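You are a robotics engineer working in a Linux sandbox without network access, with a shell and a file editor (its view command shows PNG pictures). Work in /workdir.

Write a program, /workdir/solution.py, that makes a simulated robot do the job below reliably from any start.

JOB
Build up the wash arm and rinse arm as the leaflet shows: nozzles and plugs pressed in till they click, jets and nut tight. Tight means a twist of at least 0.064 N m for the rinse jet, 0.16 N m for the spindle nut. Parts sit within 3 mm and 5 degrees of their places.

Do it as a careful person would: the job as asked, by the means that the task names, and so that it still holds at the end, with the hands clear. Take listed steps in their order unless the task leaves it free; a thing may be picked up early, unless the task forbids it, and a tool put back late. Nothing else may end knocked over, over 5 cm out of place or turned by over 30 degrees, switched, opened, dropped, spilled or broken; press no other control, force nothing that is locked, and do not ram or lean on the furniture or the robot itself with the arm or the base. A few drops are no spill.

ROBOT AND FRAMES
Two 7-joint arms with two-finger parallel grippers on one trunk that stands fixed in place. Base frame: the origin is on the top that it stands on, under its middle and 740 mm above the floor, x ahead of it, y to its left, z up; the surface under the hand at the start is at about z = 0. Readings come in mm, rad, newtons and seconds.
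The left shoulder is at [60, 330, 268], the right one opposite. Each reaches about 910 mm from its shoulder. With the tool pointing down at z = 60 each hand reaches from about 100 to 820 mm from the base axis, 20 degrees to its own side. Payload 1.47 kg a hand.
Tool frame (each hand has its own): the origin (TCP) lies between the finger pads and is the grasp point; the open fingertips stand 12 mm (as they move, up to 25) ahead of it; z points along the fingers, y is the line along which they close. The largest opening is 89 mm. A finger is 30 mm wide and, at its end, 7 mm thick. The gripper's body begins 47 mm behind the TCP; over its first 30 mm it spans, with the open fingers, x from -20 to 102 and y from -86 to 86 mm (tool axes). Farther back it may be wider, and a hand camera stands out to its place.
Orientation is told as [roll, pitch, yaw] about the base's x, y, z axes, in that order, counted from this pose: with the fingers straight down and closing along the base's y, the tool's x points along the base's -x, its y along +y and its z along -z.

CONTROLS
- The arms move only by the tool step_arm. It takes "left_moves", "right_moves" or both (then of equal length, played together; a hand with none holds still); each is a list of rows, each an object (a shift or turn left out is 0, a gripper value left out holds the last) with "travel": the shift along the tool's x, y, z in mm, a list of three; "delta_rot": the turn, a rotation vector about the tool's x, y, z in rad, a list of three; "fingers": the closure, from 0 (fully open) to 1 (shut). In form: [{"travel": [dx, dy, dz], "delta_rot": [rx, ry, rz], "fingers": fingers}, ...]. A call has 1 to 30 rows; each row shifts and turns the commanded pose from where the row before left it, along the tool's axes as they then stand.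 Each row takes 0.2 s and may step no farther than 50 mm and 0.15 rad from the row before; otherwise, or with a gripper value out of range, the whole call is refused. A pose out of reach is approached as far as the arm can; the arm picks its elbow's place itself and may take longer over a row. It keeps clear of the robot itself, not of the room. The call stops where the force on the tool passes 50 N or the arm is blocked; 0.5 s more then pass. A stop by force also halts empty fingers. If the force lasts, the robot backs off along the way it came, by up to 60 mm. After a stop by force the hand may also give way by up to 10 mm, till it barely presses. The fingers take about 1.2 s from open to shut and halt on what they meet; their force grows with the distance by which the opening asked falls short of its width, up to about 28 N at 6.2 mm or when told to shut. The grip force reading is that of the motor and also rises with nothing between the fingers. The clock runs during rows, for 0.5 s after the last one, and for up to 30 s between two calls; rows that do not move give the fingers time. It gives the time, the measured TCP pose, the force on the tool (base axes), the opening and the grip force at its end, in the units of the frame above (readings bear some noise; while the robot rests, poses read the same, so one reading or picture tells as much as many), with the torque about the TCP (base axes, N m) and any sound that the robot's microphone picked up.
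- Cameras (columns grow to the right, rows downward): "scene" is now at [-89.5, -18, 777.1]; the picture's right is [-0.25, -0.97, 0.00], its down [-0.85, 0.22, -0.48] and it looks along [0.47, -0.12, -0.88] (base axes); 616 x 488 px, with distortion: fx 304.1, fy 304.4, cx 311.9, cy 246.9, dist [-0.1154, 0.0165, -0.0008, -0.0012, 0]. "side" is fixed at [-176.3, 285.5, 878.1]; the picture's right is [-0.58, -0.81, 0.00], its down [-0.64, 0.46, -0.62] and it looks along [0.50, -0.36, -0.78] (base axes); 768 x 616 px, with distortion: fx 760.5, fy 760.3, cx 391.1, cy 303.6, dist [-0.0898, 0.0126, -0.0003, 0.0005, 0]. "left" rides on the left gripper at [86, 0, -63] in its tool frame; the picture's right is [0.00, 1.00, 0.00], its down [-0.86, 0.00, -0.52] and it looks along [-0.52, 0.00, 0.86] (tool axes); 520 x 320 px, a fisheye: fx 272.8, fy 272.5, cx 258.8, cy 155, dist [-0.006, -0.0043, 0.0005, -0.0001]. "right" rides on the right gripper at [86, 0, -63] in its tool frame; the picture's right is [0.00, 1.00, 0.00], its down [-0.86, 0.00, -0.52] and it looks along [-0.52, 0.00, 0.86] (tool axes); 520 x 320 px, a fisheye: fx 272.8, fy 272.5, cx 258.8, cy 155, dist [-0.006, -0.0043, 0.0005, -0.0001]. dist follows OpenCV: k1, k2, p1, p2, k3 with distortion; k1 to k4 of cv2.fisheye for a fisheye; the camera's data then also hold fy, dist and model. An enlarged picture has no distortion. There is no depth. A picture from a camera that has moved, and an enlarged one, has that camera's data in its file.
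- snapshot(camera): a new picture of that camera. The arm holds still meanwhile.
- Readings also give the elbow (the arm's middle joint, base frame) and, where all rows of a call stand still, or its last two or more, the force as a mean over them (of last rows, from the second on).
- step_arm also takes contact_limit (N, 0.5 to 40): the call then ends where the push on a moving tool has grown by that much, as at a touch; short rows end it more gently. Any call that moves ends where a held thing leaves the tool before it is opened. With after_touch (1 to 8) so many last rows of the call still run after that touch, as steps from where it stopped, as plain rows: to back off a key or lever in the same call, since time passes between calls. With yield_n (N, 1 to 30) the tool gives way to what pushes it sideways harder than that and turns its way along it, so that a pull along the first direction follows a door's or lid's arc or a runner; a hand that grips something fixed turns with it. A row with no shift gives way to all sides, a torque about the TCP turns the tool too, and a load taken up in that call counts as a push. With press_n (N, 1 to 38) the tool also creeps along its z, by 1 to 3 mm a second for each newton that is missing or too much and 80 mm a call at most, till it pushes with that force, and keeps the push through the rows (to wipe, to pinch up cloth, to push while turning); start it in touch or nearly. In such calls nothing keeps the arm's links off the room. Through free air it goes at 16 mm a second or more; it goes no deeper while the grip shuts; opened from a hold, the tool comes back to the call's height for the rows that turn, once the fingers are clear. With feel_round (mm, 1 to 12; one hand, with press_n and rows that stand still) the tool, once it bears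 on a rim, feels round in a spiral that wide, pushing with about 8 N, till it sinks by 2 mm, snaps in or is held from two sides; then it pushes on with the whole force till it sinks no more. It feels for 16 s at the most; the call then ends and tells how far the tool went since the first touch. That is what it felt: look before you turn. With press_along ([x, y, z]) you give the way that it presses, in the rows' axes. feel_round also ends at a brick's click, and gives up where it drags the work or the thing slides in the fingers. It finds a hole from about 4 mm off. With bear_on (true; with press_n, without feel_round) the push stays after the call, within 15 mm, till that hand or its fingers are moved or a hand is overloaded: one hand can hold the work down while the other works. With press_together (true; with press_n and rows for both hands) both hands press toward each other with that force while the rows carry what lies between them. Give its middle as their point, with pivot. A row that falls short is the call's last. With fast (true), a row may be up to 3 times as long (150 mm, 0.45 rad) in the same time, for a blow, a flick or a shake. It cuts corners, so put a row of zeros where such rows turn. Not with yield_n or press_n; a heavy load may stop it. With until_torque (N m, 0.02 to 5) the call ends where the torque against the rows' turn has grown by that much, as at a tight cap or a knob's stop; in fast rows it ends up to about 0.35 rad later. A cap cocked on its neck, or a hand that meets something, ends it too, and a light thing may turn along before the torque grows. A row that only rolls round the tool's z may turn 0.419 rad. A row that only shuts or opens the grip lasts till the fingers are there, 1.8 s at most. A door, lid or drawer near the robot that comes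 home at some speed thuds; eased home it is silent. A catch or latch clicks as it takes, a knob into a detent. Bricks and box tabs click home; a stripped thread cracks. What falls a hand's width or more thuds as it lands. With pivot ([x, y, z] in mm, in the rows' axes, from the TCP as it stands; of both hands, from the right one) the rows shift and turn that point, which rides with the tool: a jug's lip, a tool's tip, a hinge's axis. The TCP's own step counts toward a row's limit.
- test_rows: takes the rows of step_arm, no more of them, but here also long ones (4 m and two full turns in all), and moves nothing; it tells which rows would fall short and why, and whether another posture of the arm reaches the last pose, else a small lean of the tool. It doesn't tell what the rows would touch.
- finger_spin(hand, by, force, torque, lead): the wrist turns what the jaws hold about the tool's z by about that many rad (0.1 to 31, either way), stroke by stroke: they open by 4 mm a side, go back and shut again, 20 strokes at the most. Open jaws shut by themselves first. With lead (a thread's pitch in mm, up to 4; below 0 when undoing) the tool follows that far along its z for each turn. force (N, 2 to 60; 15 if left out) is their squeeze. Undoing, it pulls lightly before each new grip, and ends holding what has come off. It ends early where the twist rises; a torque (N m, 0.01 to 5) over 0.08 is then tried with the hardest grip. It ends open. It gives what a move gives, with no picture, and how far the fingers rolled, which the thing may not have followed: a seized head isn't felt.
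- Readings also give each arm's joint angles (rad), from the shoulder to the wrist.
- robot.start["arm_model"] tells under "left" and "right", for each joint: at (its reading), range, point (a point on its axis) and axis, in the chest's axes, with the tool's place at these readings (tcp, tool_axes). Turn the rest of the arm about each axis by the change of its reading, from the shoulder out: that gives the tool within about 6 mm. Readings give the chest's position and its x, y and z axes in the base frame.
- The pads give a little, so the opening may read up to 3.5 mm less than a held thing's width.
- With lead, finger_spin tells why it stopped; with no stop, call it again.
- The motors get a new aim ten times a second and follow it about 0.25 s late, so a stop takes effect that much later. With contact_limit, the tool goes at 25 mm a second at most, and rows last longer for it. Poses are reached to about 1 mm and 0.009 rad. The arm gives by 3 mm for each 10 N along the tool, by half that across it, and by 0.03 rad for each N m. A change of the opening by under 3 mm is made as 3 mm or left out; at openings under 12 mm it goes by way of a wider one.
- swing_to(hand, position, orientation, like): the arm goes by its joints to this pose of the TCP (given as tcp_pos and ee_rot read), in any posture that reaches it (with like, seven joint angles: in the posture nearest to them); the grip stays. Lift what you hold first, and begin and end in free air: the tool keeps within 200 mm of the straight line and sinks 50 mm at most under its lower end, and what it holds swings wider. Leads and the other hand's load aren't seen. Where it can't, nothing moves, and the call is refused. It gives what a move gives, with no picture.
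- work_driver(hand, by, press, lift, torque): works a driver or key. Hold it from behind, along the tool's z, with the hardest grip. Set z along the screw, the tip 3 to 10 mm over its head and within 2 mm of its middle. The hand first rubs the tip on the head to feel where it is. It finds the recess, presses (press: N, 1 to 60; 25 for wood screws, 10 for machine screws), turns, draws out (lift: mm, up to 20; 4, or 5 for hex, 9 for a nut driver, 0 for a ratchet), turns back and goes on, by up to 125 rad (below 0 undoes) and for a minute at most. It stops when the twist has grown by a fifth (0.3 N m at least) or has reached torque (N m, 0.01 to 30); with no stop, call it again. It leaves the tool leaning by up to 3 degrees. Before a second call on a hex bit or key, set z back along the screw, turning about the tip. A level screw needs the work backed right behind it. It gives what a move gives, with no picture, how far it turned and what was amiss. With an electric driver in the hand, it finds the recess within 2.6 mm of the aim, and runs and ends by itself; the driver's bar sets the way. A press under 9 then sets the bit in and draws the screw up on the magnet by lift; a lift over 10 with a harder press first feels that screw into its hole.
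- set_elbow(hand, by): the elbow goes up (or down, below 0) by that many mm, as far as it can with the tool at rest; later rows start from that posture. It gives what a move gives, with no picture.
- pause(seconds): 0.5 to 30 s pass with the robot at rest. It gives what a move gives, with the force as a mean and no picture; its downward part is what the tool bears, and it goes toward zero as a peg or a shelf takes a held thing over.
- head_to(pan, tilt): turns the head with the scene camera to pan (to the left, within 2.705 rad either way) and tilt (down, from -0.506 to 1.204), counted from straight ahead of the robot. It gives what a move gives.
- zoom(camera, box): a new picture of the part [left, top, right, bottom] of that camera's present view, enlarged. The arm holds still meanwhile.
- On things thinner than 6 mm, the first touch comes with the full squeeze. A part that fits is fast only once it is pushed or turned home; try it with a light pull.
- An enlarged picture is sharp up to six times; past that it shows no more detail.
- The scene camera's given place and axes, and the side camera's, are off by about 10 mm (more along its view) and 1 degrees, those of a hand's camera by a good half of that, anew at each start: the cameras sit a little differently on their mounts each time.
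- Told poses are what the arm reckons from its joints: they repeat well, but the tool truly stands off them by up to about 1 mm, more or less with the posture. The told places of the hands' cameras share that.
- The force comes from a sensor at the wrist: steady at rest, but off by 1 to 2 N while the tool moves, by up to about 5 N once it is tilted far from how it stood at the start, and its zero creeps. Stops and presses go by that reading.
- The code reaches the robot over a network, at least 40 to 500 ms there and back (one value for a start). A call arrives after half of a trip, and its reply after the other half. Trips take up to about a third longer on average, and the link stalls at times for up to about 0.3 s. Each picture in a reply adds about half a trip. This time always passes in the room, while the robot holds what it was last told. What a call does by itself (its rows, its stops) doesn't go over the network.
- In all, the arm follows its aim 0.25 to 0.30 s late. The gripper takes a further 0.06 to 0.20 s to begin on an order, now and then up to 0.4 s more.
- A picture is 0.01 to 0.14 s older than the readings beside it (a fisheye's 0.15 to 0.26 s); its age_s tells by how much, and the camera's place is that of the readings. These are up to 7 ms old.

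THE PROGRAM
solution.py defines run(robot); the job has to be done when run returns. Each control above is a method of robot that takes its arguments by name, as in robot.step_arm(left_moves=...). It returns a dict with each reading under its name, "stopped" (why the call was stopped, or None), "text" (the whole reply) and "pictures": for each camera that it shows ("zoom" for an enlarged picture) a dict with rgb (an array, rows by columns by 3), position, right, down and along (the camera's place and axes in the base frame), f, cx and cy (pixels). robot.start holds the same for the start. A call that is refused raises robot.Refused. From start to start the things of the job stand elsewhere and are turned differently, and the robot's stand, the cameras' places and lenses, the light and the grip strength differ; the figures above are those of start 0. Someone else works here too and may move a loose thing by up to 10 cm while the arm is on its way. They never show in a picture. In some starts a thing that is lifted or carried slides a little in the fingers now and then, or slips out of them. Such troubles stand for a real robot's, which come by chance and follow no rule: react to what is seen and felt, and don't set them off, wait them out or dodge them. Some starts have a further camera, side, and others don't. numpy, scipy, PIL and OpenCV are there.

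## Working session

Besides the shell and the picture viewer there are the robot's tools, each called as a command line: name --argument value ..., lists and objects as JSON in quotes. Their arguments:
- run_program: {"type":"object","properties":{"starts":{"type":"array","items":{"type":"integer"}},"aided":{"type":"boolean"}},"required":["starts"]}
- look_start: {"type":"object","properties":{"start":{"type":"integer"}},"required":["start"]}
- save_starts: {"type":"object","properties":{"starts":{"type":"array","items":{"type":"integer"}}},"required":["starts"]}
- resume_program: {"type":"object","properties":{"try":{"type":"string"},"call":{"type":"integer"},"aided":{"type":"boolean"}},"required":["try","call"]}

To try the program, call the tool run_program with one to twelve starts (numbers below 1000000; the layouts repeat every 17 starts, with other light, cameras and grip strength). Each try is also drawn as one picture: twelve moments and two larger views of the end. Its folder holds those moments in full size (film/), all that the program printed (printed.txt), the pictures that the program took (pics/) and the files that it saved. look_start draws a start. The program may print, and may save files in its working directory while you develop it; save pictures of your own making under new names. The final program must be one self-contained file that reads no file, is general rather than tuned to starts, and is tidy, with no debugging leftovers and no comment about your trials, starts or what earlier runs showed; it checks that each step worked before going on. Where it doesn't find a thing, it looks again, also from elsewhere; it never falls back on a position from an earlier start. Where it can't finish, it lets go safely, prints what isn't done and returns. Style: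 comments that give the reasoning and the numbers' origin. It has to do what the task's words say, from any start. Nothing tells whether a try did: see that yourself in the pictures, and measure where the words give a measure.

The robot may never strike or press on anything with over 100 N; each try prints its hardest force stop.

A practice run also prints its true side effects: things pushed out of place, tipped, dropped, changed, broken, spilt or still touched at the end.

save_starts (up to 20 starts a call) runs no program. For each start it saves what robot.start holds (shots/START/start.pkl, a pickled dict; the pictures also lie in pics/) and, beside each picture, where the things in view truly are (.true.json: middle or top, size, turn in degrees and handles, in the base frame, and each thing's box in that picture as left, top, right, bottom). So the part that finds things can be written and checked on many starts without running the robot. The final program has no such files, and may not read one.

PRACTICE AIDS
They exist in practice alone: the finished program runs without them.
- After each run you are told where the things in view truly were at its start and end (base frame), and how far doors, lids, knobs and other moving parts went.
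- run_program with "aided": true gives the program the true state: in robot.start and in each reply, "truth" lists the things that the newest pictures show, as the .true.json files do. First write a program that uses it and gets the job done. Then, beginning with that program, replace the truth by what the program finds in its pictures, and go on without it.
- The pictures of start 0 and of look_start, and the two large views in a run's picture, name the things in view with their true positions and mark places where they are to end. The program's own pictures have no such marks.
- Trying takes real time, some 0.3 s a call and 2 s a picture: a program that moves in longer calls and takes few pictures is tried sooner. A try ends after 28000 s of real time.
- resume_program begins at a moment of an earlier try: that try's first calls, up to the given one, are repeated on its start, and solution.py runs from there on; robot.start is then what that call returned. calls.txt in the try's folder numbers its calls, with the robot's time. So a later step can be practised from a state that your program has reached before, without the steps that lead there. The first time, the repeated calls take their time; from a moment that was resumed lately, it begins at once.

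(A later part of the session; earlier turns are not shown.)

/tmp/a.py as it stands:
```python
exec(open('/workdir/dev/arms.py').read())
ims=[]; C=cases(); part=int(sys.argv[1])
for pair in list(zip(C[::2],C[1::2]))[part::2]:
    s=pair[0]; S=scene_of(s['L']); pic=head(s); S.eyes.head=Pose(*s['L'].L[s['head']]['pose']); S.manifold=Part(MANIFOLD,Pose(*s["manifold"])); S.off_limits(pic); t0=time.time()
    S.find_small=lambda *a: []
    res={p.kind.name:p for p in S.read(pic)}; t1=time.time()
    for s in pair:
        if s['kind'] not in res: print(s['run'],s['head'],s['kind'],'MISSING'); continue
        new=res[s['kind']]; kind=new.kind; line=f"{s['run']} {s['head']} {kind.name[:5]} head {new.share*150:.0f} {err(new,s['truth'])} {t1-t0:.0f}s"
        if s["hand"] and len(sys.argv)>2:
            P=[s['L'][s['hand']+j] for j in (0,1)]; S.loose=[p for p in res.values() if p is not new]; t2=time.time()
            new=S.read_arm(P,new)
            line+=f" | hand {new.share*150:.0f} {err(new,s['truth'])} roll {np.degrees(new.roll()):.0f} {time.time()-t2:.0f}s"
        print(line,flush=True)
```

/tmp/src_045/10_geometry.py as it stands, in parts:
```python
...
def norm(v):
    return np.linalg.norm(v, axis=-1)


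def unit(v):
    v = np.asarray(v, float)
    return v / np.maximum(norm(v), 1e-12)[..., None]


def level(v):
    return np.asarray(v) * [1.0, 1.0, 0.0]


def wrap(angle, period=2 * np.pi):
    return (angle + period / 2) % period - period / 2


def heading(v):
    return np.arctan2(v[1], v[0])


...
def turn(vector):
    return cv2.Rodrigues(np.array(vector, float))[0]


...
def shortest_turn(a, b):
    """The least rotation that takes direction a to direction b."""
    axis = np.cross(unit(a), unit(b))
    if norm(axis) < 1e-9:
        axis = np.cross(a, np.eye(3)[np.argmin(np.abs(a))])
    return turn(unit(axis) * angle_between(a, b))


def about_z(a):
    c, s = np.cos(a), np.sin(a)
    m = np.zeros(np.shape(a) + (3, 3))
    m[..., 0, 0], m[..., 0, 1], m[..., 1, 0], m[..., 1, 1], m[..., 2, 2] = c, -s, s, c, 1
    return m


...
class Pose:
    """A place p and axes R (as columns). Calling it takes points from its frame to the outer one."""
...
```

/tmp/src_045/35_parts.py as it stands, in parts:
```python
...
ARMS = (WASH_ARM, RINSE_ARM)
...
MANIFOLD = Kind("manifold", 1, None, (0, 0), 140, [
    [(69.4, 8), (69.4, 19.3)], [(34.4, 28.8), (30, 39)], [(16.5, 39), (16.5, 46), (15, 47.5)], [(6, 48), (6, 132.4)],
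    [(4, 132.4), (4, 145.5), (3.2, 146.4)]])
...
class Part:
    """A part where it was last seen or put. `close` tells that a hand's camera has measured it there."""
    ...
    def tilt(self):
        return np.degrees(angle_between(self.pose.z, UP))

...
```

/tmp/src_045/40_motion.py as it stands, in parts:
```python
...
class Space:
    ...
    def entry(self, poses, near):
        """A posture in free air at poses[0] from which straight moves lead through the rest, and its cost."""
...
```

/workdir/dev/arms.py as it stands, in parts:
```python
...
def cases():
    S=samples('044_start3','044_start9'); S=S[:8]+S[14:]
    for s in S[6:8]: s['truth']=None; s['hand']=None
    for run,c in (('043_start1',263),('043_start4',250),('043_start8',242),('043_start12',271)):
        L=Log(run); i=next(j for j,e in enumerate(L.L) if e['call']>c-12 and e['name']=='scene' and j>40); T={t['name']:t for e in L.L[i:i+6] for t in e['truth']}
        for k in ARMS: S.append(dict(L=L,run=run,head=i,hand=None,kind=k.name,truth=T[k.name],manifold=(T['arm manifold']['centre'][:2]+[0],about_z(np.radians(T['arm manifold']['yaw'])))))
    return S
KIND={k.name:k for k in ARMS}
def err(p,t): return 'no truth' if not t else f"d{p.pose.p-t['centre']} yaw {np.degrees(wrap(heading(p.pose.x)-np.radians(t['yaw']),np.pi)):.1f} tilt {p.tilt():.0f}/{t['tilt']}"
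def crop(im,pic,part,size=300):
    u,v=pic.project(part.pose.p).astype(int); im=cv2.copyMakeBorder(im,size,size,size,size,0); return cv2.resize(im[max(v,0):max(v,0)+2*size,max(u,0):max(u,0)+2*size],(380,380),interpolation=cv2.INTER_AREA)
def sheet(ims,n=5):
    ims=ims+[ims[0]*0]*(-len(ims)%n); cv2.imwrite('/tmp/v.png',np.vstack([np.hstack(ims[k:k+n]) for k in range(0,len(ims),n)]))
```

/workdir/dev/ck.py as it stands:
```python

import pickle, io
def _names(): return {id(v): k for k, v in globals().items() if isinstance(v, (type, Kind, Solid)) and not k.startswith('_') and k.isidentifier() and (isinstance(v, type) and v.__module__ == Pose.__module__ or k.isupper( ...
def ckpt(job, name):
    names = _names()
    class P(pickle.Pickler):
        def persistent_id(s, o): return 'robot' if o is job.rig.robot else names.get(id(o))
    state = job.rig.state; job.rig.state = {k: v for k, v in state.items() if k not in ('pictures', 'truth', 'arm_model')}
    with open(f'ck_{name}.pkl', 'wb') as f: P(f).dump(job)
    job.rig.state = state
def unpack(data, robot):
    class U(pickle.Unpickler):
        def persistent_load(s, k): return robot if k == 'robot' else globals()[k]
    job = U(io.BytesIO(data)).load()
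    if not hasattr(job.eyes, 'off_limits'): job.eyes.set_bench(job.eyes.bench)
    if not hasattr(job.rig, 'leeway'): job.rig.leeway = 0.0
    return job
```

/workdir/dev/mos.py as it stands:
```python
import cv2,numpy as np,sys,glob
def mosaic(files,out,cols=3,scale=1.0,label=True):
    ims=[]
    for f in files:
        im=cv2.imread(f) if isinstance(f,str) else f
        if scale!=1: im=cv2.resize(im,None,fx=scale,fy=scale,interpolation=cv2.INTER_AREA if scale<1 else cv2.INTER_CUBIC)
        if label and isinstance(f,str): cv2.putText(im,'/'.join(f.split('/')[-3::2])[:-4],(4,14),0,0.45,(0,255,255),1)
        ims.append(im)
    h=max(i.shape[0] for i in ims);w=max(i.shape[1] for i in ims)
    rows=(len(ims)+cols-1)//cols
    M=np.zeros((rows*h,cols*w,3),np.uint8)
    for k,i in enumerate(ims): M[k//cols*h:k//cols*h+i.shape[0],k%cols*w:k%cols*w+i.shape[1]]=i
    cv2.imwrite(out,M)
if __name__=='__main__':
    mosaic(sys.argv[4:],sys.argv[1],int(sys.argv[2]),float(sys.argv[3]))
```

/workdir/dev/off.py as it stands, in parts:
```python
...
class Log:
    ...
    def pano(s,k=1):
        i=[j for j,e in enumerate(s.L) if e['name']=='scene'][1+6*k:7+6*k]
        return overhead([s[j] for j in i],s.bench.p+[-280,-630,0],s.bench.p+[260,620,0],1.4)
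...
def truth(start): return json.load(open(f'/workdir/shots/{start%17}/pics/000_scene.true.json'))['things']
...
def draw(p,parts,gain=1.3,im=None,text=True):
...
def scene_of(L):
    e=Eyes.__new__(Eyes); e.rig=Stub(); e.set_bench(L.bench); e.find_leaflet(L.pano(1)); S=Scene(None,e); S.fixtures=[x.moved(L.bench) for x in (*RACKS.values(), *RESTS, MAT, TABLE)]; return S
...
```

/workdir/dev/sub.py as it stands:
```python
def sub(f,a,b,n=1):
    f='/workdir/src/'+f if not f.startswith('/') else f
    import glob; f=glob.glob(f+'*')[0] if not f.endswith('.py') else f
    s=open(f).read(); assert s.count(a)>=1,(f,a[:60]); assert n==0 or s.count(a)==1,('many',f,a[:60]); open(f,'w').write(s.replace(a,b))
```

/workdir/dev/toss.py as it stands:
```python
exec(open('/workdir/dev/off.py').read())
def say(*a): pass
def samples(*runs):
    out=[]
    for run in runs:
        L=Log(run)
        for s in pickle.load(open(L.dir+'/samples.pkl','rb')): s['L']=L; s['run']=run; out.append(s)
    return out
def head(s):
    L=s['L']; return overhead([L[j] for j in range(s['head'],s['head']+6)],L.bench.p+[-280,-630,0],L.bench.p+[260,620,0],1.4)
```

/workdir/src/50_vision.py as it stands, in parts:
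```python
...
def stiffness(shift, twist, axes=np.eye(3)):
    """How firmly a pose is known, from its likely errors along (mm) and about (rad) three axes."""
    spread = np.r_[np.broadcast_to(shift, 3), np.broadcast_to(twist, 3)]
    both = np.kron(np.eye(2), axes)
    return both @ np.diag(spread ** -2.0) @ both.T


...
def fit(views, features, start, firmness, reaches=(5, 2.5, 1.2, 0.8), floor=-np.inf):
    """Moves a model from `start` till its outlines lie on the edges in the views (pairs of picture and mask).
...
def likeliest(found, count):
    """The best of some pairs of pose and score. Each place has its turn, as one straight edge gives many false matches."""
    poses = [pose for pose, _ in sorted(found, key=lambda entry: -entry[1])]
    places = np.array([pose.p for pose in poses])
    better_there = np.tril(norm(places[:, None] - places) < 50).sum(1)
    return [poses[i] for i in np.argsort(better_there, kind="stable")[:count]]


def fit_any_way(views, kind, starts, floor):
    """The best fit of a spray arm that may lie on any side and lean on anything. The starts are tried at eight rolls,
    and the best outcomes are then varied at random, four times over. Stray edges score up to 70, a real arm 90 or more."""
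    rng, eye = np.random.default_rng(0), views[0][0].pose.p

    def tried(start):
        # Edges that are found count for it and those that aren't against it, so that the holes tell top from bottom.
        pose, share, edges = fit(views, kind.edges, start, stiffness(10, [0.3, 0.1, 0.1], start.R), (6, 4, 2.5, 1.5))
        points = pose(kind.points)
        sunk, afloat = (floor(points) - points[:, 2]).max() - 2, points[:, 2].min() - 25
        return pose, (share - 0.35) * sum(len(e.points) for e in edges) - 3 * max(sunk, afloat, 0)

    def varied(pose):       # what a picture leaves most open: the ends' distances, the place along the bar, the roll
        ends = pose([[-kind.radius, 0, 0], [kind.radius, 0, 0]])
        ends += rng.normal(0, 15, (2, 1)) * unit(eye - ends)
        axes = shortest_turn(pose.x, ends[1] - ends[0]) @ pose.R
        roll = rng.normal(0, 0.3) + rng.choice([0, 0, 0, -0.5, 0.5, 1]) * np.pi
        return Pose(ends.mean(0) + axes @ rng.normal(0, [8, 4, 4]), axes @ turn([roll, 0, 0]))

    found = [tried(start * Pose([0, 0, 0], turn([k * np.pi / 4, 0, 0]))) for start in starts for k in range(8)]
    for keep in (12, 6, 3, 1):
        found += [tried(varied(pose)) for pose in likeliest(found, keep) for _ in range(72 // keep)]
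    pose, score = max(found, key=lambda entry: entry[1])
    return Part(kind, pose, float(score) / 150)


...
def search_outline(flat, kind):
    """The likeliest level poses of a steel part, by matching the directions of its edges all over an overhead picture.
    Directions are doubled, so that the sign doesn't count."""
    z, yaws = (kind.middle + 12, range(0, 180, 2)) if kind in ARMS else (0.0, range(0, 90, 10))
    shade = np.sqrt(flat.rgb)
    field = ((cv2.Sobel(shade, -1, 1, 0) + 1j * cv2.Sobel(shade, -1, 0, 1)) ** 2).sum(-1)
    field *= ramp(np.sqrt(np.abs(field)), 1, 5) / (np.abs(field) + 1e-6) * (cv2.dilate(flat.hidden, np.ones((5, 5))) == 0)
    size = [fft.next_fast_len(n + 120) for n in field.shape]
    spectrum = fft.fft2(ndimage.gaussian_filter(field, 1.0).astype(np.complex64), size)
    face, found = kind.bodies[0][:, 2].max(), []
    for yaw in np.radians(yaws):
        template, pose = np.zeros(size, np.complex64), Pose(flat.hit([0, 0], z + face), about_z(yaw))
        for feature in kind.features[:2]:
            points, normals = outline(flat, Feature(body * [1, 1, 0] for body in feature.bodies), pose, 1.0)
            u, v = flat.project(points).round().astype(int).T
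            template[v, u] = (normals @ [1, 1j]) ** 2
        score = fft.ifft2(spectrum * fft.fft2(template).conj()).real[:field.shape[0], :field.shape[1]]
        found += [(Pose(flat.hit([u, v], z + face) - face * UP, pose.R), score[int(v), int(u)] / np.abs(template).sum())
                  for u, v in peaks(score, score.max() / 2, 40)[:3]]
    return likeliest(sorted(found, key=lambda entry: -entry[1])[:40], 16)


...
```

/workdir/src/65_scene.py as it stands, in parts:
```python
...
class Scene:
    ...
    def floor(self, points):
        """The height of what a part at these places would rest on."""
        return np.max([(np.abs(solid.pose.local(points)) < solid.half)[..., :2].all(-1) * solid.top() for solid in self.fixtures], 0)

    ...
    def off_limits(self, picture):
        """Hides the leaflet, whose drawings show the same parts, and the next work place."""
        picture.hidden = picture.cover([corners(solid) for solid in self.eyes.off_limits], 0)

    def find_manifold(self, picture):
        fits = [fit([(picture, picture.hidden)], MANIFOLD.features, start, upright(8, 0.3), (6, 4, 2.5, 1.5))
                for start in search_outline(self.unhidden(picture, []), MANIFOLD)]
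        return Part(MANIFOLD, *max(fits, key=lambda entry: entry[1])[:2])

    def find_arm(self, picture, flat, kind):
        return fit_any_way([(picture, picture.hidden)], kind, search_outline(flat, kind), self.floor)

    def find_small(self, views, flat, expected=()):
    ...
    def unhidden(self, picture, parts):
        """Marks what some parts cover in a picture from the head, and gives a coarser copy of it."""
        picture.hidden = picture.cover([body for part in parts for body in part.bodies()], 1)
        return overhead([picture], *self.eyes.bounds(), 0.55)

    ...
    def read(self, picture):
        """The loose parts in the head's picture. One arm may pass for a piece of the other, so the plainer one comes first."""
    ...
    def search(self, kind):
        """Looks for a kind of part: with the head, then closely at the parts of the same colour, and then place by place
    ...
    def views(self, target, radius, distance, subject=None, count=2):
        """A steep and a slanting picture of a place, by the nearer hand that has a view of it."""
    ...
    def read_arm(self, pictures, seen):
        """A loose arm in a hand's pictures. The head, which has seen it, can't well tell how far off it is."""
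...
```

```bash
cd /workdir && cat > /tmp/b.py <<'P'
exec(open('/workdir/dev/arms.py').read())
ims=[]; C=cases()
for s in C:
    if s['head']==27:
        kind=KIND[s['kind']]
        S=scene_of(s['L']); pic=head(s); S.manifold=Part(MANIFOLD,Pose(*s["manifold"])); S.off_limits(pic)
        flat=S.unhidden(pic,[S.manifold])
        t=s['truth']; print(s['run'],kind.name,t['centre'],t['yaw'],t['tilt'],t['foot_top_z'])
        st=search_outline(flat,kind)
        for p in st: print('   ',p.p-t['centre'],np.degrees(wrap(heading(p.x)-np.radians(t['yaw']),np.pi)).round())
        f=S.find_arm(pic,flat,kind); print(f,f.share*150,err(f,t))
        g=fit_any_way([(pic,pic.hidden)],kind,[Pose(t['centre'],about_z(np.radians(t['yaw'])))],S.floor); print(g,g.share*150,err(g,t))
        ims.append(crop(draw(pic,[f,g]),pic,g,360))
sheet(ims,2)
P
python3 /tmp/b.py
```

```text
044_start3 wash arm [262.0, -52.0, 35.0] -178.0 28 [-6.0, 76.0]
    [ 37.77  -2.38 -10.  ] 0.0
    [-96.34 220.56 -10.  ] 88.0
    [ 42.99 170.05 -10.  ] -88.0
    [ 126.59 -258.41  -10.  ] -2.0
    [-56.28  -4.12 -10.  ] 88.0
    [  69.12 -300.21  -10.  ] -2.0
    [-54.54 -79.01 -10.  ] 88.0
    [147.49 596.77 -10.  ] 0.0
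    [ -98.08 -223.57  -10.  ] 86.0
    [ 168.4  -301.95  -10.  ] -4.0
    [-96.34  65.55 -10.  ] -90.0
    [ 48.22 412.15 -10.  ] 82.0
    [ 42.99 354.67 -10.  ] 86.0
    [-159.04    2.85  -10.  ] -6.0
    [-96.34 224.04 -10.  ] -90.0
    [-96.34 173.53 -10.  ] 86.0
wash[283.9 -48.2  39.9] t153 a1 s0.46? 68.454364307336 d[21.9   3.78  4.92] yaw -1.4 tilt 153/28
wash[262.3 -52.4  32.1] t28 a-178 s1.50? 225.4812056636918 d[ 0.29 -0.42 -2.86] yaw -0.4 tilt 28/28
044_start3 rinse arm [337.0, 197.0, 40.0] 99.0 10 [21.0, 58.0]
    [ 11.01   7.79 -19.  ] -1.0
    [  23.28 -541.11  -19.  ] 81.0
    [-139.81  -20.27  -19.  ] -9.0
    [ 65.37 384.82 -19.  ] 81.0
    [-159.1   -67.62  -19.  ] -11.0
    [-160.85 -428.87  -19.  ] -9.0
    [ -97.72 -223.7   -19.  ] 85.0
    [ 175.85 -378.02  -19.  ] -9.0
    [-197.68 -228.96  -19.  ] 83.0
    [196.9  -18.52 -19.  ] -11.0
    [  28.54 -223.7   -19.  ] 81.0
    [ -6.53 144.57 -19.  ] -3.0
    [-138.05  -18.52  -19.  ] -7.0
    [   9.25 -541.11  -19.  ] 79.0
    [ 63.62 384.82 -19.  ] 83.0
    [  9.25   7.79 -19.  ] -3.0
rinse[340.5 198.5  31.8] t10 a101 s1.11? 166.00031335594437 d[ 3.52  1.48 -8.19] yaw 1.8 tilt 10/10
rinse[340.6 198.5  31.7] t10 a101 s1.11? 166.07006653592143 d[ 3.59  1.52 -8.32] yaw 1.8 tilt 10/10
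044_start9 wash arm [373.0, 148.0, 28.0] -177.0 170 [1.0, 54.0]
    [-14.11   1.91  -3.  ] 1.0
    [-207.43 -234.95   -3.  ] 87.0
    [-207.43 -130.45   -3.  ] 87.0
    [-101.19   -5.06   -3.  ] 5.0
    [ -10.63 -318.54   -3.  ] 43.0
    [-14.11 202.19  -3.  ] -3.0
    [ 38.13 442.52  -3.  ] -3.0
    [-207.43  -52.08   -3.  ] 89.0
    [-95.97 203.93  -3.  ] -5.0
    [-48.94 156.91  -3.  ] -1.0
    [ -48.94 -456.12   -3.  ] -5.0
    [-162.15 -382.98   -3.  ] -89.0
    [  36.39 -243.65   -3.  ] 45.0
    [ 167.01 -278.48   -3.  ] 87.0
    [  31.17 -499.66   -3.  ] -5.0
    [107.8  14.1  -3. ] 5.0
wash[ 527.5 -117.2   42. ] t50 a0 s0.27? 41.24382312931889 d[ 154.54 -265.21   14.05] yaw 85.2 tilt 50/170
wash[371.8 147.9  28.1] t171 a-177 s0.93? 140.21376408883464 d[-1.17 -0.15  0.1 ] yaw 0.3 tilt 171/170
044_start9 rinse arm [365.0, -179.0, 29.0] 43.0 90 [-4.0, 62.0]
    [-4.71  7.24 -8.  ] 3.0
    [   0.55 -162.85   -8.  ] -43.0
    [-187.08  137.     -8.  ] 47.0
    [-187.08   14.25   -8.  ] 47.0
    [ 53.15 761.26  -8.  ] -43.0
    [-18.74 499.98  -8.  ] -43.0
    [  7.56 345.67  -8.  ] -39.0
    [-187.08  235.2    -8.  ] 49.0
    [-188.83  298.33   -8.  ] 47.0
    [-81.87 501.74  -8.  ] -41.0
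    [-6.47  5.49 -8.  ] 1.0
    [-187.08  135.25   -8.  ] 49.0
    [-187.08   14.25   -8.  ] 49.0
    [   0.55 -164.61   -8.  ] -45.0
    [35.62 35.3  -8.  ] -3.0
    [ 75.95 763.01  -8.  ] -41.0
rinse[ 362.3 -175.3   34.8] t90 a141 s0.71? 106.30358506578713 d[-2.67  3.68  5.75] yaw 7.9 tilt 90/90
rinse[ 364.9 -179.3   28.4] t92 a133 s1.01? 152.12436091493046 d[-0.1  -0.28 -0.59] yaw 0.3 tilt 92/90
```

View /tmp/v.png

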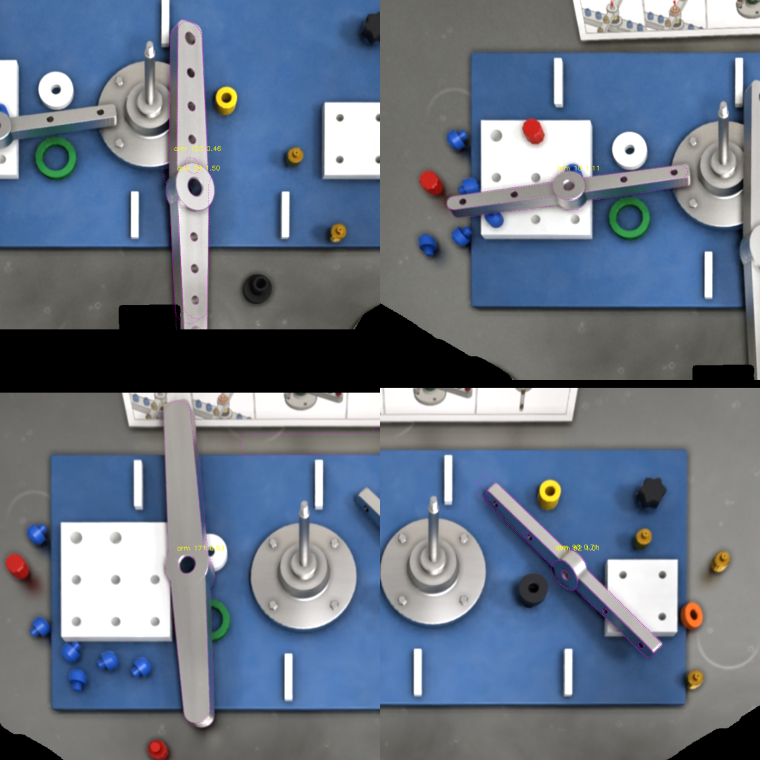

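```bash
cd /workdir && cat > /tmp/c.py <<'P'
exec(open('/workdir/dev/arms.py').read())
C=[s for s in cases() if s['truth']]; part=int(sys.argv[1])
def fit2(views, kind, starts, floor, seed, cyc, along, side):
    rng, eye = np.random.default_rng(seed), views[0][0].pose.p
    def tried(start):
        pose, share, edges = fit(views, kind.edges, start, stiffness(10, [0.3, 0.1, 0.1], start.R), (6, 4, 2.5, 1.5))
        points = pose(kind.points)
        sunk, afloat = (floor(points) - points[:, 2]).max() - 2, points[:, 2].min() - 25
        return pose, (share - 0.35) * sum(len(e.points) for e in edges) - 3 * max(sunk, afloat, 0)
    def varied(pose):
        ends = pose([[-kind.radius, 0, 0], [kind.radius, 0, 0]])
        ends += rng.normal(0, 15, (2, 1)) * unit(eye - ends) + rng.normal(0, side, (2, 3))
        axes = shortest_turn(pose.x, ends[1] - ends[0]) @ pose.R
        roll = rng.normal(0, 0.3) + rng.choice([0, 0, 0, -0.5, 0.5, 1]) * np.pi
        return Pose(ends.mean(0) + axes[:,0] * rng.normal(0, along), axes @ turn([roll, 0, 0]))
    found = [tried(start * Pose([0, 0, 0], turn([k * np.pi / 4, 0, 0]))) for start in starts for k in range(8)]; out=[max(found, key=lambda e: e[1])]
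    for keep in cyc:
        found += [tried(varied(pose)) for pose in likeliest(found, keep) for _ in range(72 // keep)]; out.append(max(found, key=lambda e: e[1]))
    return out
for s in C[part::2]:
    kind=KIND[s['kind']]; S=scene_of(s['L']); pic=head(s); S.manifold=Part(MANIFOLD,Pose(*s["manifold"])); S.off_limits(pic); flat=S.unhidden(pic,[S.manifold]); st=search_outline(flat,kind); t=s['truth']
    rank=[i for i,p in enumerate(st) if norm(p.p-t['centre'])<50]
    for seed in (0,):
        out=fit2([(pic,pic.hidden)],kind,st,S.floor,seed,(8,4,1)*3,16,5)
        print(s['run'],s['head'],kind.name[:5],rank,' '.join(f"{e:.0f}{'' if norm(level(p.p-t['centre']))<15 and abs(Part(kind,p).tilt()-t['tilt'])<20 else '!'}" for p,e in out),flush=True)
P
(OMP_NUM_THREADS=1 python3 /tmp/c.py 0 > /tmp/a0.txt 2>&1 & OMP_NUM_THREADS=1 python3 /tmp/c.py 1 > /tmp/a1.txt 2>&1; wait); cat /tmp/a0.txt /tmp/a1.txt
```

```text
044_start3 27 wash  [0] 16! 41! 51! 87! 96! 190 224 224 224 225
044_start3 37 wash  [0, 13] 229 229 229 229 229 229 229 229 229 229
044_start3 47 wash  [0] 187 189 189 190 190 190 190 190 190 190
044_start9 27 wash  [0] 33! 41! 69 69 69 69 69 69 69 69
044_start9 37 wash  [0, 15] 159 162 162 162 162 162 162 162 162 162
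044_start9 47 wash  [0] 181 183 183 183 183 183 183 183 183 183
044_start9 57 wash  [0] 156 159 159 159 159 159 159 159 160 160
044_start9 67 wash  [0] 112 112 147 147 147 147 148 148 148 148
044_start9 77 wash  [0, 12] 237 237 237 237 237 237 237 237 237 237
044_start9 87 wash  [0] 299 299 306 306 306 306 307 307 307 307
043_start1 50 wash  [0] 117 169 169 169 169 169 169 169 169 169
043_start4 49 wash  [3, 7] 83! 106! 106! 112! 188 189 190 190 190 190
043_start8 50 wash  [2, 5] 148 148 149 149 149 149 150 150 150 150
043_start12 55 wash  [0, 10] 135 149 165 167 167 167 176 176 176 176
044_start3 27 rinse [0, 15] 165 165 165 165 165 165 166 166 166 166
044_start3 37 rinse [0, 8] 136 136 136 136 136 143 143 143 143 143
044_start3 47 rinse [0, 8] 164 164 164 164 164 164 164 164 164 164
044_start9 27 rinse [0, 10] 49! 57! 57! 58! 58! 67! 67! 67! 67! 68!
044_start9 37 rinse [0, 10] 176 176 176 176 176 176 176 180 180 180
044_start9 47 rinse [0, 11] 133 133 138 140 140 140 140 140 140 140
044_start9 57 rinse [0, 10] 104 104 107 107 107 109 119 119 119 119
044_start9 67 rinse [0, 11] 114 114 117 117 117 120 128 128 128 128
044_start9 77 rinse [0, 10] 93 131 146 150 150 150 151 151 151 151
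044_start9 87 rinse [0, 9] 53! 55! 59! 60! 60! 60! 62! 62! 62! 62!
043_start1 50 rinse [0, 12] 172 172 172 177 177 178 178 178 178 178
043_start4 49 rinse [0, 8, 14] 176 176 178 178 178 178 178 178 178 178
043_start8 50 rinse [0, 11] 153 153 155 155 155 155 156 156 156 156
043_start12 55 rinse [0, 8, 15] 174 174 174 174 176 176 176 176 176 177
```

```bash
cd /workdir && cat > /tmp/c.py <<'P'
exec(open('/workdir/dev/arms.py').read())
C=[s for s in cases() if s['truth']]; part=int(sys.argv[1])
def likeliest(found,count): return [p for p,_ in sorted(found,key=lambda e:-e[1])[:count]]
def fit2(views, kind, starts, floor, seed, cyc, along, side,spread):
    rng, eye = np.random.default_rng(seed), views[0][0].pose.p
    def tried(start):
        pose, share, edges = fit(views, kind.edges, start, stiffness(10, [0.3, 0.1, 0.1], start.R), (6, 4, 2.5, 1.5))
        points = pose(kind.points)
        sunk, afloat = (floor(points) - points[:, 2]).max() - 2, points[:, 2].min() - 25
        return pose, (share - 0.35) * sum(len(e.points) for e in edges) - 3 * max(sunk, afloat, 0)
    def varied(pose):
        ends = pose([[-kind.radius, 0, 0], [kind.radius, 0, 0]])
        ends += rng.normal(0, 15, (2, 1)) * unit(eye - ends) + rng.normal(0, side, (2, 3))
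        axes = shortest_turn(pose.x, ends[1] - ends[0]) @ pose.R
        roll = rng.normal(0, 0.3) + rng.choice([0, 0, 0, -0.5, 0.5, 1]) * np.pi
        return Pose(ends.mean(0) + axes[:,0] * rng.normal(0, along), axes @ turn([roll, 0, 0]))
    starts=starts+[varied(starts[0]) for _ in range(spread)]
    found = [tried(start * Pose([0, 0, 0], turn([k * np.pi / 4, 0, 0]))) for start in starts for k in range(8)]; out=[max(found, key=lambda e: e[1])]
    for keep in cyc:
        found += [tried(varied(pose)) for pose in likeliest(found, keep) for _ in range(72 // keep)]; out.append(max(found, key=lambda e: e[1]))
    return out
for s in [s for s in C if (s['run'],s['head'],s['kind'][0]) in [('044_start3',27,'w'),('044_start9',27,'w'),('044_start9',27,'r'),('044_start9',87,'r'),('043_start4',49,'w'),('044_start9',67,'r')]][part::2]:
    kind=KIND[s['kind']]; S=scene_of(s['L']); pic=head(s); S.manifold=Part(MANIFOLD,Pose(*s["manifold"])); S.off_limits(pic); flat=S.unhidden(pic,[S.manifold]); st=search_outline(flat,kind); t=s['truth']
    st=[p for p in st if norm(p.p-t['centre'])<50][:4]
    for spread in (0,20):
      for seed in (0,1,2):
        out=fit2([(pic,pic.hidden)],kind,st,S.floor,seed,(12,6,2,1),16,5,spread)
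        print(s['run'],s['head'],kind.name[:5],len(st),spread,' '.join(f"{e:.0f}{'' if norm(level(p.p-t['centre']))<15 and abs(Part(kind,p).tilt()-t['tilt'])<20 else '!'}" for p,e in out),flush=True)
P
sed -i 's/return likeliest(sorted(found, key=lambda entry: -entry\[1\])\[:40\], 16)/return [pose for pose, _ in sorted(found, key=lambda entry: -entry[1])]/' src/50_vision.py
(OMP_NUM_THREADS=1 python3 /tmp/c.py 0 > /tmp/a0.txt 2>&1 & OMP_NUM_THREADS=1 python3 /tmp/c.py 1 > /tmp/a1.txt 2>&1; wait); cat /tmp/a0.txt /tmp/a1.txt
```

```text
044_start3 27 wash  4 0 94! 213 219 221 226
044_start3 27 wash  4 0 94! 180 217 226 226
044_start3 27 wash  4 0 94! 94! 94! 209 226
044_start3 27 wash  4 20 106 224 224 224 225
044_start3 27 wash  4 20 175 217 222 225 225
044_start3 27 wash  4 20 211 219 225 225 225
044_start9 27 rinse 4 0 49! 115 147 147 149
044_start9 27 rinse 4 0 49! 74 99 138 149
044_start9 27 rinse 4 0 49! 115 115 145 146
044_start9 27 rinse 4 20 49! 120 140 140 151
044_start9 27 rinse 4 20 121 137 150 150 150
044_start9 27 rinse 4 20 137 137 137 145 145
044_start9 87 rinse 4 0 19! 42! 87 93 94
044_start9 87 rinse 4 0 19! 93 93 94 94
044_start9 87 rinse 4 0 19! 56 56 94 95
044_start9 87 rinse 4 20 40! 44! 47! 47! 47!
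044_start9 87 rinse 4 20 86 89 93 93 93
044_start9 87 rinse 4 20 34! 34! 42! 47! 48!
044_start9 27 wash  4 0 46 141 141 141 141
044_start9 27 wash  4 0 46 140 140 140 141
044_start9 27 wash  4 0 46 98 103 140 140
044_start9 27 wash  4 20 140 140 140 141 141
044_start9 27 wash  4 20 140 140 140 140 141
044_start9 27 wash  4 20 140 140 140 141 141
044_start9 67 rinse 4 0 114 114 122 122 130
044_start9 67 rinse 4 0 114 123 129 129 129
044_start9 67 rinse 4 0 114 118 118 124 128
044_start9 67 rinse 4 20 115 121 129 129 129
044_start9 67 rinse 4 20 122 128 128 129 129
044_start9 67 rinse 4 20 114 123 123 128 128
043_start4 49 wash  4 0 83! 86! 120! 120! 190
043_start4 49 wash  4 0 83! 112! 142! 190 190
043_start4 49 wash  4 0 83! 121! 189 189 190
043_start4 49 wash  4 20 188 190 190 190 190
043_start4 49 wash  4 20 101! 121! 189 190 190
043_start4 49 wash  4 20 174 189 189 190 190
```

```bash
cd /workdir && python3 - <<'P'
exec(open('/workdir/dev/sub.py').read())
s=open('src/50_vision.py').read()
i=s.index('def likeliest'); j=s.index('def fit_any_way'); open('src/50_vision.py','w').write(s[:i]+s[j:])
sub('50', '''    for keep in (12, 6, 3, 1):
        found += [tried(varied(pose)) for pose in likeliest(found, keep) for _ in range(72 // keep)]
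''', '''    for keep in (12, 6, 2, 1):
        found.sort(key=lambda entry: -entry[1])
        found += [tried(varied(pose)) for pose, _ in found[:keep] for _ in range(72 // keep)]
''')
sub('50', '''        ends += rng.normal(0, 15, (2, 1)) * unit(eye - ends)
''', '''        ends += rng.normal(0, 15, (2, 1)) * unit(eye - ends) + rng.normal(0, 5, (2, 3))
''')
sub('50', '''ends.mean(0) + axes @ rng.normal(0, [8, 4, 4])''', '''ends.mean(0) + rng.normal(0, 16) * axes[:, 0]''')
sub('50', '''    """The likeliest level poses of a steel part, by matching the directions of its edges all over an overhead picture.
    Directions are doubled, so that the sign doesn't count."""''', '''    """The four likeliest places of a steel part, each with its four best level poses. The directions of its edges
    are matched all over an overhead picture; they are doubled, so that the sign doesn't count."""''')
sub('50', '''    return [pose for pose, _ in sorted(found, key=lambda entry: -entry[1])]''', '''    poses, places = [pose for pose, _ in sorted(found, key=lambda entry: -entry[1])], []
    while poses and len(places) < 4:
        here = [pose for pose in poses if norm(pose.p - poses[0].p) < 50]
        poses = [pose for pose in poses if pose not in here]
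        places.append(here[:4])
    return places''')
sub('65', '''                for start in search_outline(self.unhidden(picture, []), MANIFOLD)]''', '''                for starts in search_outline(self.unhidden(picture, []), MANIFOLD) for start in starts]''')
sub('65', '''        return fit_any_way([(picture, picture.hidden)], kind, search_outline(flat, kind), self.floor)
''', '''        fits = [Part(kind, None, 0.0)]
        for starts in search_outline(flat, kind):
            fits.append(fit_any_way([(picture, picture.hidden)], kind, starts, self.floor))
            if fits[-1].share > 0.8:
                break
        return max(fits, key=lambda part: part.share)
''')
P
(OMP_NUM_THREADS=1 python3 /tmp/a.py 0 h > /tmp/a0.txt 2>&1 & OMP_NUM_THREADS=1 python3 /tmp/a.py 1 h > /tmp/a1.txt 2>&1; wait); cat /tmp/a0.txt /tmp/a1.txt
```

```text
044_start3 27 wash  head 226 d[ 0.19 -0.4  -2.65] yaw -0.4 tilt 28/28 13s | hand 374 d[-0.85 -0.48 -0.66] yaw -0.7 tilt 27/28 roll -27 7s
044_start3 27 rinse head 166 d[ 3.28  1.35 -7.8 ] yaw 1.7 tilt 10/10 13s | hand 296 d[-1.01 -0.84 -0.3 ] yaw 0.2 tilt 2/10 roll -0 7s
044_start3 47 wash  head 190 d[-0.9  -0.76 -1.26] yaw 0.8 tilt 164/164 13s | hand 307 d[-1.91  0.39  0.4 ] yaw 0.1 tilt 164/164 roll -164 7s
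044_start3 47 rinse head 164 d[ 1.11  0.76 -3.6 ] yaw -0.2 tilt 4/3 13s | hand 295 d[-0.53 -0.51 -0.5 ] yaw 0.5 tilt 2/3 roll 0 6s
044_start9 27 wash  head 141 d[-0.42  0.05 -0.92] yaw 0.3 tilt 171/170 13s | hand 252 d[ 1.19 -0.03  0.06] yaw 0.2 tilt 177/170 roll 180 6s
044_start9 27 rinse head 149 d[-0.49 -0.08  0.09] yaw 0.3 tilt 92/90 13s | hand 177 d[ 0.2   2.33 -2.48] yaw -0.8 tilt 90/90 roll -90 5s
044_start9 47 wash  head 183 d[-3.02 -0.31  3.09] yaw 0.2 tilt 174/174 11s | hand 260 d[-1.03 -1.27  0.68] yaw -1.0 tilt 179/174 roll 180 6s
044_start9 47 rinse head 139 d[-2.37  0.07  2.08] yaw -0.0 tilt 179/180 11s | hand 195 d[ 0.05 -0.76 -1.2 ] yaw -1.5 tilt 179/180 roll -180 5s
044_start9 67 wash  head 151 d[-1.88  0.46  2.8 ] yaw -0.3 tilt 178/180 18s | hand 237 d[ 0.45 -0.19 -0.67] yaw -1.3 tilt 180/180 roll -180 6s
044_start9 67 rinse arm MISSING
044_start9 87 wash  head 307 d[-0.8  -0.26 -1.09] yaw -0.0 tilt 2/1 24s | hand 429 d[-0.72 -1.14 -0.16] yaw -0.4 tilt 1/1 roll 0 6s
044_start9 87 rinse head 94 d[ 0.92 -0.9  -1.85] yaw -0.2 tilt 146/147 24s | hand 167 d[-0.56  1.31  2.17] yaw -1.4 tilt 145/147 roll 145 5s
043_start4 49 wash  head 190 d[-2.03 -0.72  2.08] yaw -0.4 tilt 42/41 19s
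043_start4 49 rinse head 178 d[ 1.24 -1.6  -5.72] yaw -0.3 tilt 2/0 19s
043_start12 55 wash  head 175 d[-1.37  0.93 -0.22] yaw -0.1 tilt 178/180 10s
043_start12 55 rinse head 177 d[-0.56  0.48 -3.65] yaw -0.9 tilt 3/0 10s
044_start3 37 wash  head 229 d[-2.78  0.18  3.48] yaw -0.2 tilt 1/0 13s | hand 449 d[-1.67  1.79  1.26] yaw -0.4 tilt 0/0 roll 0 8s
044_start3 37 rinse head 157 d[ 3.14  1.72 -8.97] yaw -0.1 tilt 4/0 13s | hand 257 d[ 0.01 -0.95 -1.02] yaw -0.6 tilt 0/0 roll 0 6s
044_start3 57 wash  head 184 no truth 28s
044_start3 57 rinse head 83 no truth 28s
044_start9 37 wash  head 123 d[-6.57  1.81  9.6 ] yaw -1.5 tilt 148/147 19s | hand 261 d[-1.63  0.5   2.5 ] yaw -1.3 tilt 147/147 roll -147 6s
044_start9 37 rinse head 176 d[ 2.68 -1.95 -4.29] yaw 1.3 tilt 3/5 19s | hand 272 d[ 0.23 -0.91 -0.59] yaw -0.7 tilt 3/5 roll 0 5s
044_start9 57 wash  head 159 d[-0.39 -0.07  1.57] yaw -1.6 tilt 171/171 26s | hand 268 d[ 0.16 -0.03  0.41] yaw -1.5 tilt 179/171 roll -180 6s
044_start9 57 rinse head 119 d[ 0.48 -0.21 -2.07] yaw -0.3 tilt 178/180 26s | hand 187 d[-0.02  0.02 -0.3 ] yaw -0.9 tilt 179/180 roll 180 5s
044_start9 77 wash  head 237 d[-0.06  0.35  0.69] yaw -0.1 tilt 12/10 11s | hand 259 d[ 0.51 -0.35  0.11] yaw -0.6 tilt 1/10 roll -0 6s
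044_start9 77 rinse head 143 d[-1.08 -0.43 -0.23] yaw 0.4 tilt 177/177 11s | hand 215 d[-0.16 -1.35 -1.68] yaw -0.7 tilt 177/177 roll 180 5s
043_start1 50 wash  head 169 d[-1.55  0.94  0.17] yaw -0.9 tilt 158/157 10s
043_start1 50 rinse head 177 d[ 0.81  0.34 -1.48] yaw -0.3 tilt 16/10 10s
043_start8 50 wash  head 149 d[-3.2  -0.96  4.73] yaw 0.2 tilt 178/180 24s
043_start8 50 rinse head 156 d[-0.47 -1.27 -0.8 ] yaw 0.1 tilt 3/3 24s
```

```bash
cd /workdir && cat > /tmp/d.py <<'P'
exec(open('/workdir/dev/off.py').read())
import re
def say(*a): pass
runs=[r.split('/')[-2] for r in sorted(glob.glob('/workdir/runs/03[23]_*/log.pkl')+glob.glob('/workdir/runs/031_*/log.pkl'))]
for run in runs[int(sys.argv[1])::2]:
    L=Log(run); S=scene_of(L); pic=L.pano(1); st=int(run.split('start')[1]); T={t['name']:t for t in truth(st)}
    S.eyes.head=Pose(*[e for e in L.L if e['name']=='scene'][-1]['pose']); S.off_limits(pic); t0=time.time(); S.manifold=S.find_manifold(pic); S.find_small=lambda *a: []
    res={p.kind:p for p in S.read(pic)}; line=f"{run} man {S.manifold.share:.2f} {S.manifold.pose.p[:2]-T['arm manifold']['centre'][:2]} {time.time()-t0:.0f}s"
    tr=open(L.dir+'/trace.txt').read()
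    for k in ARMS:
        if k not in res: line+=f' {k.name} MISSING'; continue
        p=res[k]; t=T.get(k.name); line+=f" | {k.name[:5]} {p.share*150:.0f} t{p.tilt():.0f} {(p.pose.p-t['centre']).round() if t else ''}"
        m=re.search(r'refit '+k.name.split()[0]+r'\[([^\]]*)\] t\d+ a(-?\d+) s[\d.]+\? by \[([^\]]*)\] \[([^\]]*)\] ([\d.]+) pic (\d+)',tr)
        if m:
            old=np.array(m[1].split(),float); new=old+np.array(m[3].split(),float); i=int(m[6])
            if norm(old-p.pose.p)<20:
                S.loose=[q for q in res.values() if q is not p]; n=S.read_arm([L[i],L[i+1]],p); line+=f" hand {n.share*150:.0f} t{n.tilt():.0f} vs old {n.pose.p-new}"
    print(line,flush=True)
P
(OMP_NUM_THREADS=1 python3 /tmp/d.py 0 > /tmp/a0.txt 2>&1 & OMP_NUM_THREADS=1 python3 /tmp/d.py 1 > /tmp/a1.txt 2>&1; wait); cat /tmp/a0.txt /tmp/a1.txt
```

```text
031_start1 man 0.79 [0.16 0.54] 10s | wash  336 t1 [-1.  0.  3.] hand 443 t0 vs old [-0.02  0.02 -0.01] | rinse 182 t16 [-0.  0. -1.] hand 234 t1 vs old [0.05 0.04 0.06]
031_start3 man 0.80 [-0.88 -0.07] 10s | wash  293 t1 [-2. -1.  3.] hand 437 t0 vs old [ 0.03 -0.04 -0.05] | rinse 132 t17 [ 1.  1. -5.] hand 234 t2 vs old [ 0.27 -0.1  -0.25]
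031_start8 man 0.81 [-0.6 -0.2] 10s | wash  317 t1 [-2. -0.  3.] hand 409 t0 vs old [-0.01 -0.03  0.01] | rinse 163 t3 [-0. -1. -1.] hand 263 t3 vs old [-0.04  0.01 -0.03]
032_start35 man 0.80 [-0.41 -0.4 ] 10s | wash  331 t1 [-1. -1.  3.] hand 428 t0 vs old [-0.05 -0.01 -0.02] | rinse 175 t17 [-1. -0. -1.]
032_start38 man 0.79 [-1.06 -0.73] 11s | wash  328 t2 [-2. -0.  4.] hand 428 t0 vs old [-0.03  0.    0.02] | rinse 183 t3 [ 1. -2. -6.] hand 243 t0 vs old [0.05 0.03 0.01]
032_start41 man 0.77 [-1.06 -0.08] 11s | wash  332 t2 [-2. -0.  3.] hand 434 t0 vs old [-0.04  0.03  0.  ] | rinse 176 t3 [ 0. -1. -4.] hand 280 t0 vs old [0.04 0.01 0.03]
032_start45 man 0.79 [-0.82  0.31] 29s | wash  319 t1 [-2. -0.  3.] hand 406 t0 vs old [-0.01  0.02 -0.01] | rinse 113 t10 [-1.  0.  1.] hand 253 t2 vs old [ 0.01 -0.01 -0.02]
032_start48 man 0.81 [-0.3  -0.25] 13s | wash  321 t1 [-1. -1.  3.] hand 440 t0 vs old [-0.04  0.   -0.01] | rinse 154 t6 [-0. -1. -2.] hand 225 t5 vs old [ 0.13  0.01 -0.16]
032_start50 man 0.75 [-0.24 -0.57] 13s | wash  332 t2 [-2. -1.  4.] hand 473 t0 vs old [0.   0.03 0.02] | rinse 154 t2 [-0. -1. -2.] hand 308 t0 vs old [0.05 0.05 0.  ]
033_start52 man 0.82 [-0.81 -0.26] 12s | wash  331 t1 [-1. -1.  2.] hand 400 t0 vs old [-0.03  0.    0.04] | rinse 171 t17 [-1. -0. -1.] hand 179 t21 vs old [ 1.24 -0.18  3.86]
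033_start54 man 0.78 [-0.98 -0.07] 13s | wash  288 t1 [-2. -1.  3.] hand 429 t0 vs old [ 0.04  0.02 -0.03] | rinse 139 t16 [ 1.  0. -6.] hand 220 t2 vs old [ 0.06 -0.01 -0.04]
033_start57 man 0.80 [-0.58  0.21] 13s | wash  320 t1 [-2. -0.  3.] hand 403 t0 vs old [-0.01 -0.01  0.  ] | rinse 179 t2 [ 1. -0. -5.] hand 258 t1 vs old [-0.03 -0.05 -0.02]
033_start60 man 0.82 [-0.69 -0.08] 13s | wash  328 t1 [-1. -1.  2.] hand 430 t0 vs old [-0.05 -0.01  0.03] | rinse 171 t4 [-1. -0. -1.] hand 299 t3 vs old [0.   0.   0.08]
033_start62 man 0.82 [-0.06  0.54] 27s | wash  325 t1 [-1. -0.  2.] hand 418 t0 vs old [-0.04  0.02 -0.04] | rinse 113 t11 [-1.  1.  1.] hand 224 t2 vs old [-0.02 -0.   -0.02]
033_start65 man 0.80 [-0.49  0.7 ] 12s | wash  315 t1 [-1.  0.  2.] hand 394 t0 vs old [0.05 0.01 0.03] | rinse 156 t5 [ 1.  0. -5.] hand 215 t5 vs old [ 0.09 -0.02 -0.03]
031_start10 man 0.81 [-0.51 -0.07] 11s | wash  332 t1 [-1. -1.  3.] hand 449 t0 vs old [-0.04  0.03 -0.01] | rinse 156 t3 [ 0.  0. -4.]
031_start7 man 0.60 [-0.62 -7.95] 10s | wash  332 t3 [ 7. -8. -8.] hand 414 t0 vs old [-0.01 -0.04  0.01] | rinse 132 t2 [  9.  -8. -21.] hand 278 t0 vs old [-7.11  8.68 16.79]
032_start34 man 0.80 [-0.5   0.18] 10s | wash  299 t1 [-2.  0.  4.] hand 495 t0 vs old [-0.03  0.02 -0.01] | rinse 141 t4 [ 1. -0. -4.] hand 240 t0 vs old [0.04 0.02 0.03]
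032_start37 man 0.80 [-0.58  0.28] 10s | wash  293 t1 [-2. -0.  3.] hand 370 t0 vs old [ 0.02 -0.05 -0.  ] | rinse 141 t15 [ 2.  1. -6.] hand 209 t2 vs old [ 0.45 -0.37 -0.71]
032_start40 man 0.81 [-0.74 -0.01] 11s | wash  324 t1 [-2. -0.  4.] hand 383 t0 vs old [ 0.    0.04 -0.07] | rinse 190 t3 [ 1. -1. -6.] hand 264 t0 vs old [ 0.03  0.01 -0.01]
032_start43 man 0.80 [-0.2   0.06] 11s | wash  323 t1 [-1. -1.  2.] hand 410 t0 vs old [-0.04 -0.03  0.03] | rinse 172 t4 [-0. -0. -2.] hand 254 t3 vs old [ 0.08 -0.    0.08]
032_start46 man 0.82 [-0.98 -0.46] 12s | wash  312 t1 [-1. -1.  2.] hand 328 t0 vs old [-0.12 -0.18 -0.05] | rinse 181 t2 [-0. -1. -3.] hand 286 t0 vs old [0.02 0.03 0.04]
032_start49 man 0.82 [-0.68  0.2 ] 13s | wash  318 t1 [-2. -0.  3.] hand 417 t0 vs old [ 0.04 -0.04 -0.04] | rinse 187 t3 [ 0. -0. -2.] hand 267 t0 vs old [ 0.03 -0.06  0.05]
033_start51 man 0.84 [-1.12 -0.  ] 13s | wash  305 t1 [-2. -0.  3.] hand 461 t0 vs old [-0.03 -0.04 -0.03] | rinse 131 t5 [-0. -0. -4.] hand 210 t0 vs old [ 0.05 -0.01  0.01]
033_start53 man 0.81 [-0.3   0.24] 13s | wash  334 t1 [-1. -0.  2.] hand 420 t0 vs old [-0.01 -0.03 -0.01] | rinse 187 t3 [ 2. -1. -6.]
033_start56 man 0.79 [-0.23  0.91] 13s | wash  323 t1 [-1.  0.  2.] hand 406 t0 vs old [-0.01  0.05 -0.01] | rinse 170 t2 [ 1.  2. -4.] hand 240 t2 vs old [-0.    0.06  0.05]
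033_start59 man 0.80 [-0.24  0.18] 12s | wash  315 t1 [-1. -0.  2.] hand 392 t0 vs old [ 0.01 -0.02 -0.03] | rinse 159 t3 [-0. -0. -1.] hand 237 t3 vs old [-0.   -0.04 -0.04]
033_start61 man 0.76 [-0.82  0.06] 12s | wash  326 t2 [-1. -0.  2.] hand 402 t0 vs old [-0.01 -0.02 -0.02] | rinse 165 t3 [-0. -0. -3.] hand 283 t0 vs old [0.08 0.02 0.06]
033_start64 man 0.77 [-0.89 -0.16] 13s | wash  303 t2 [-2. -0.  3.] hand 392 t0 vs old [-0.   -0.06 -0.  ] | rinse 189 t3 [ 1. -1. -5.] hand 303 t0 vs old [-0.04 -0.03  0.05]
```

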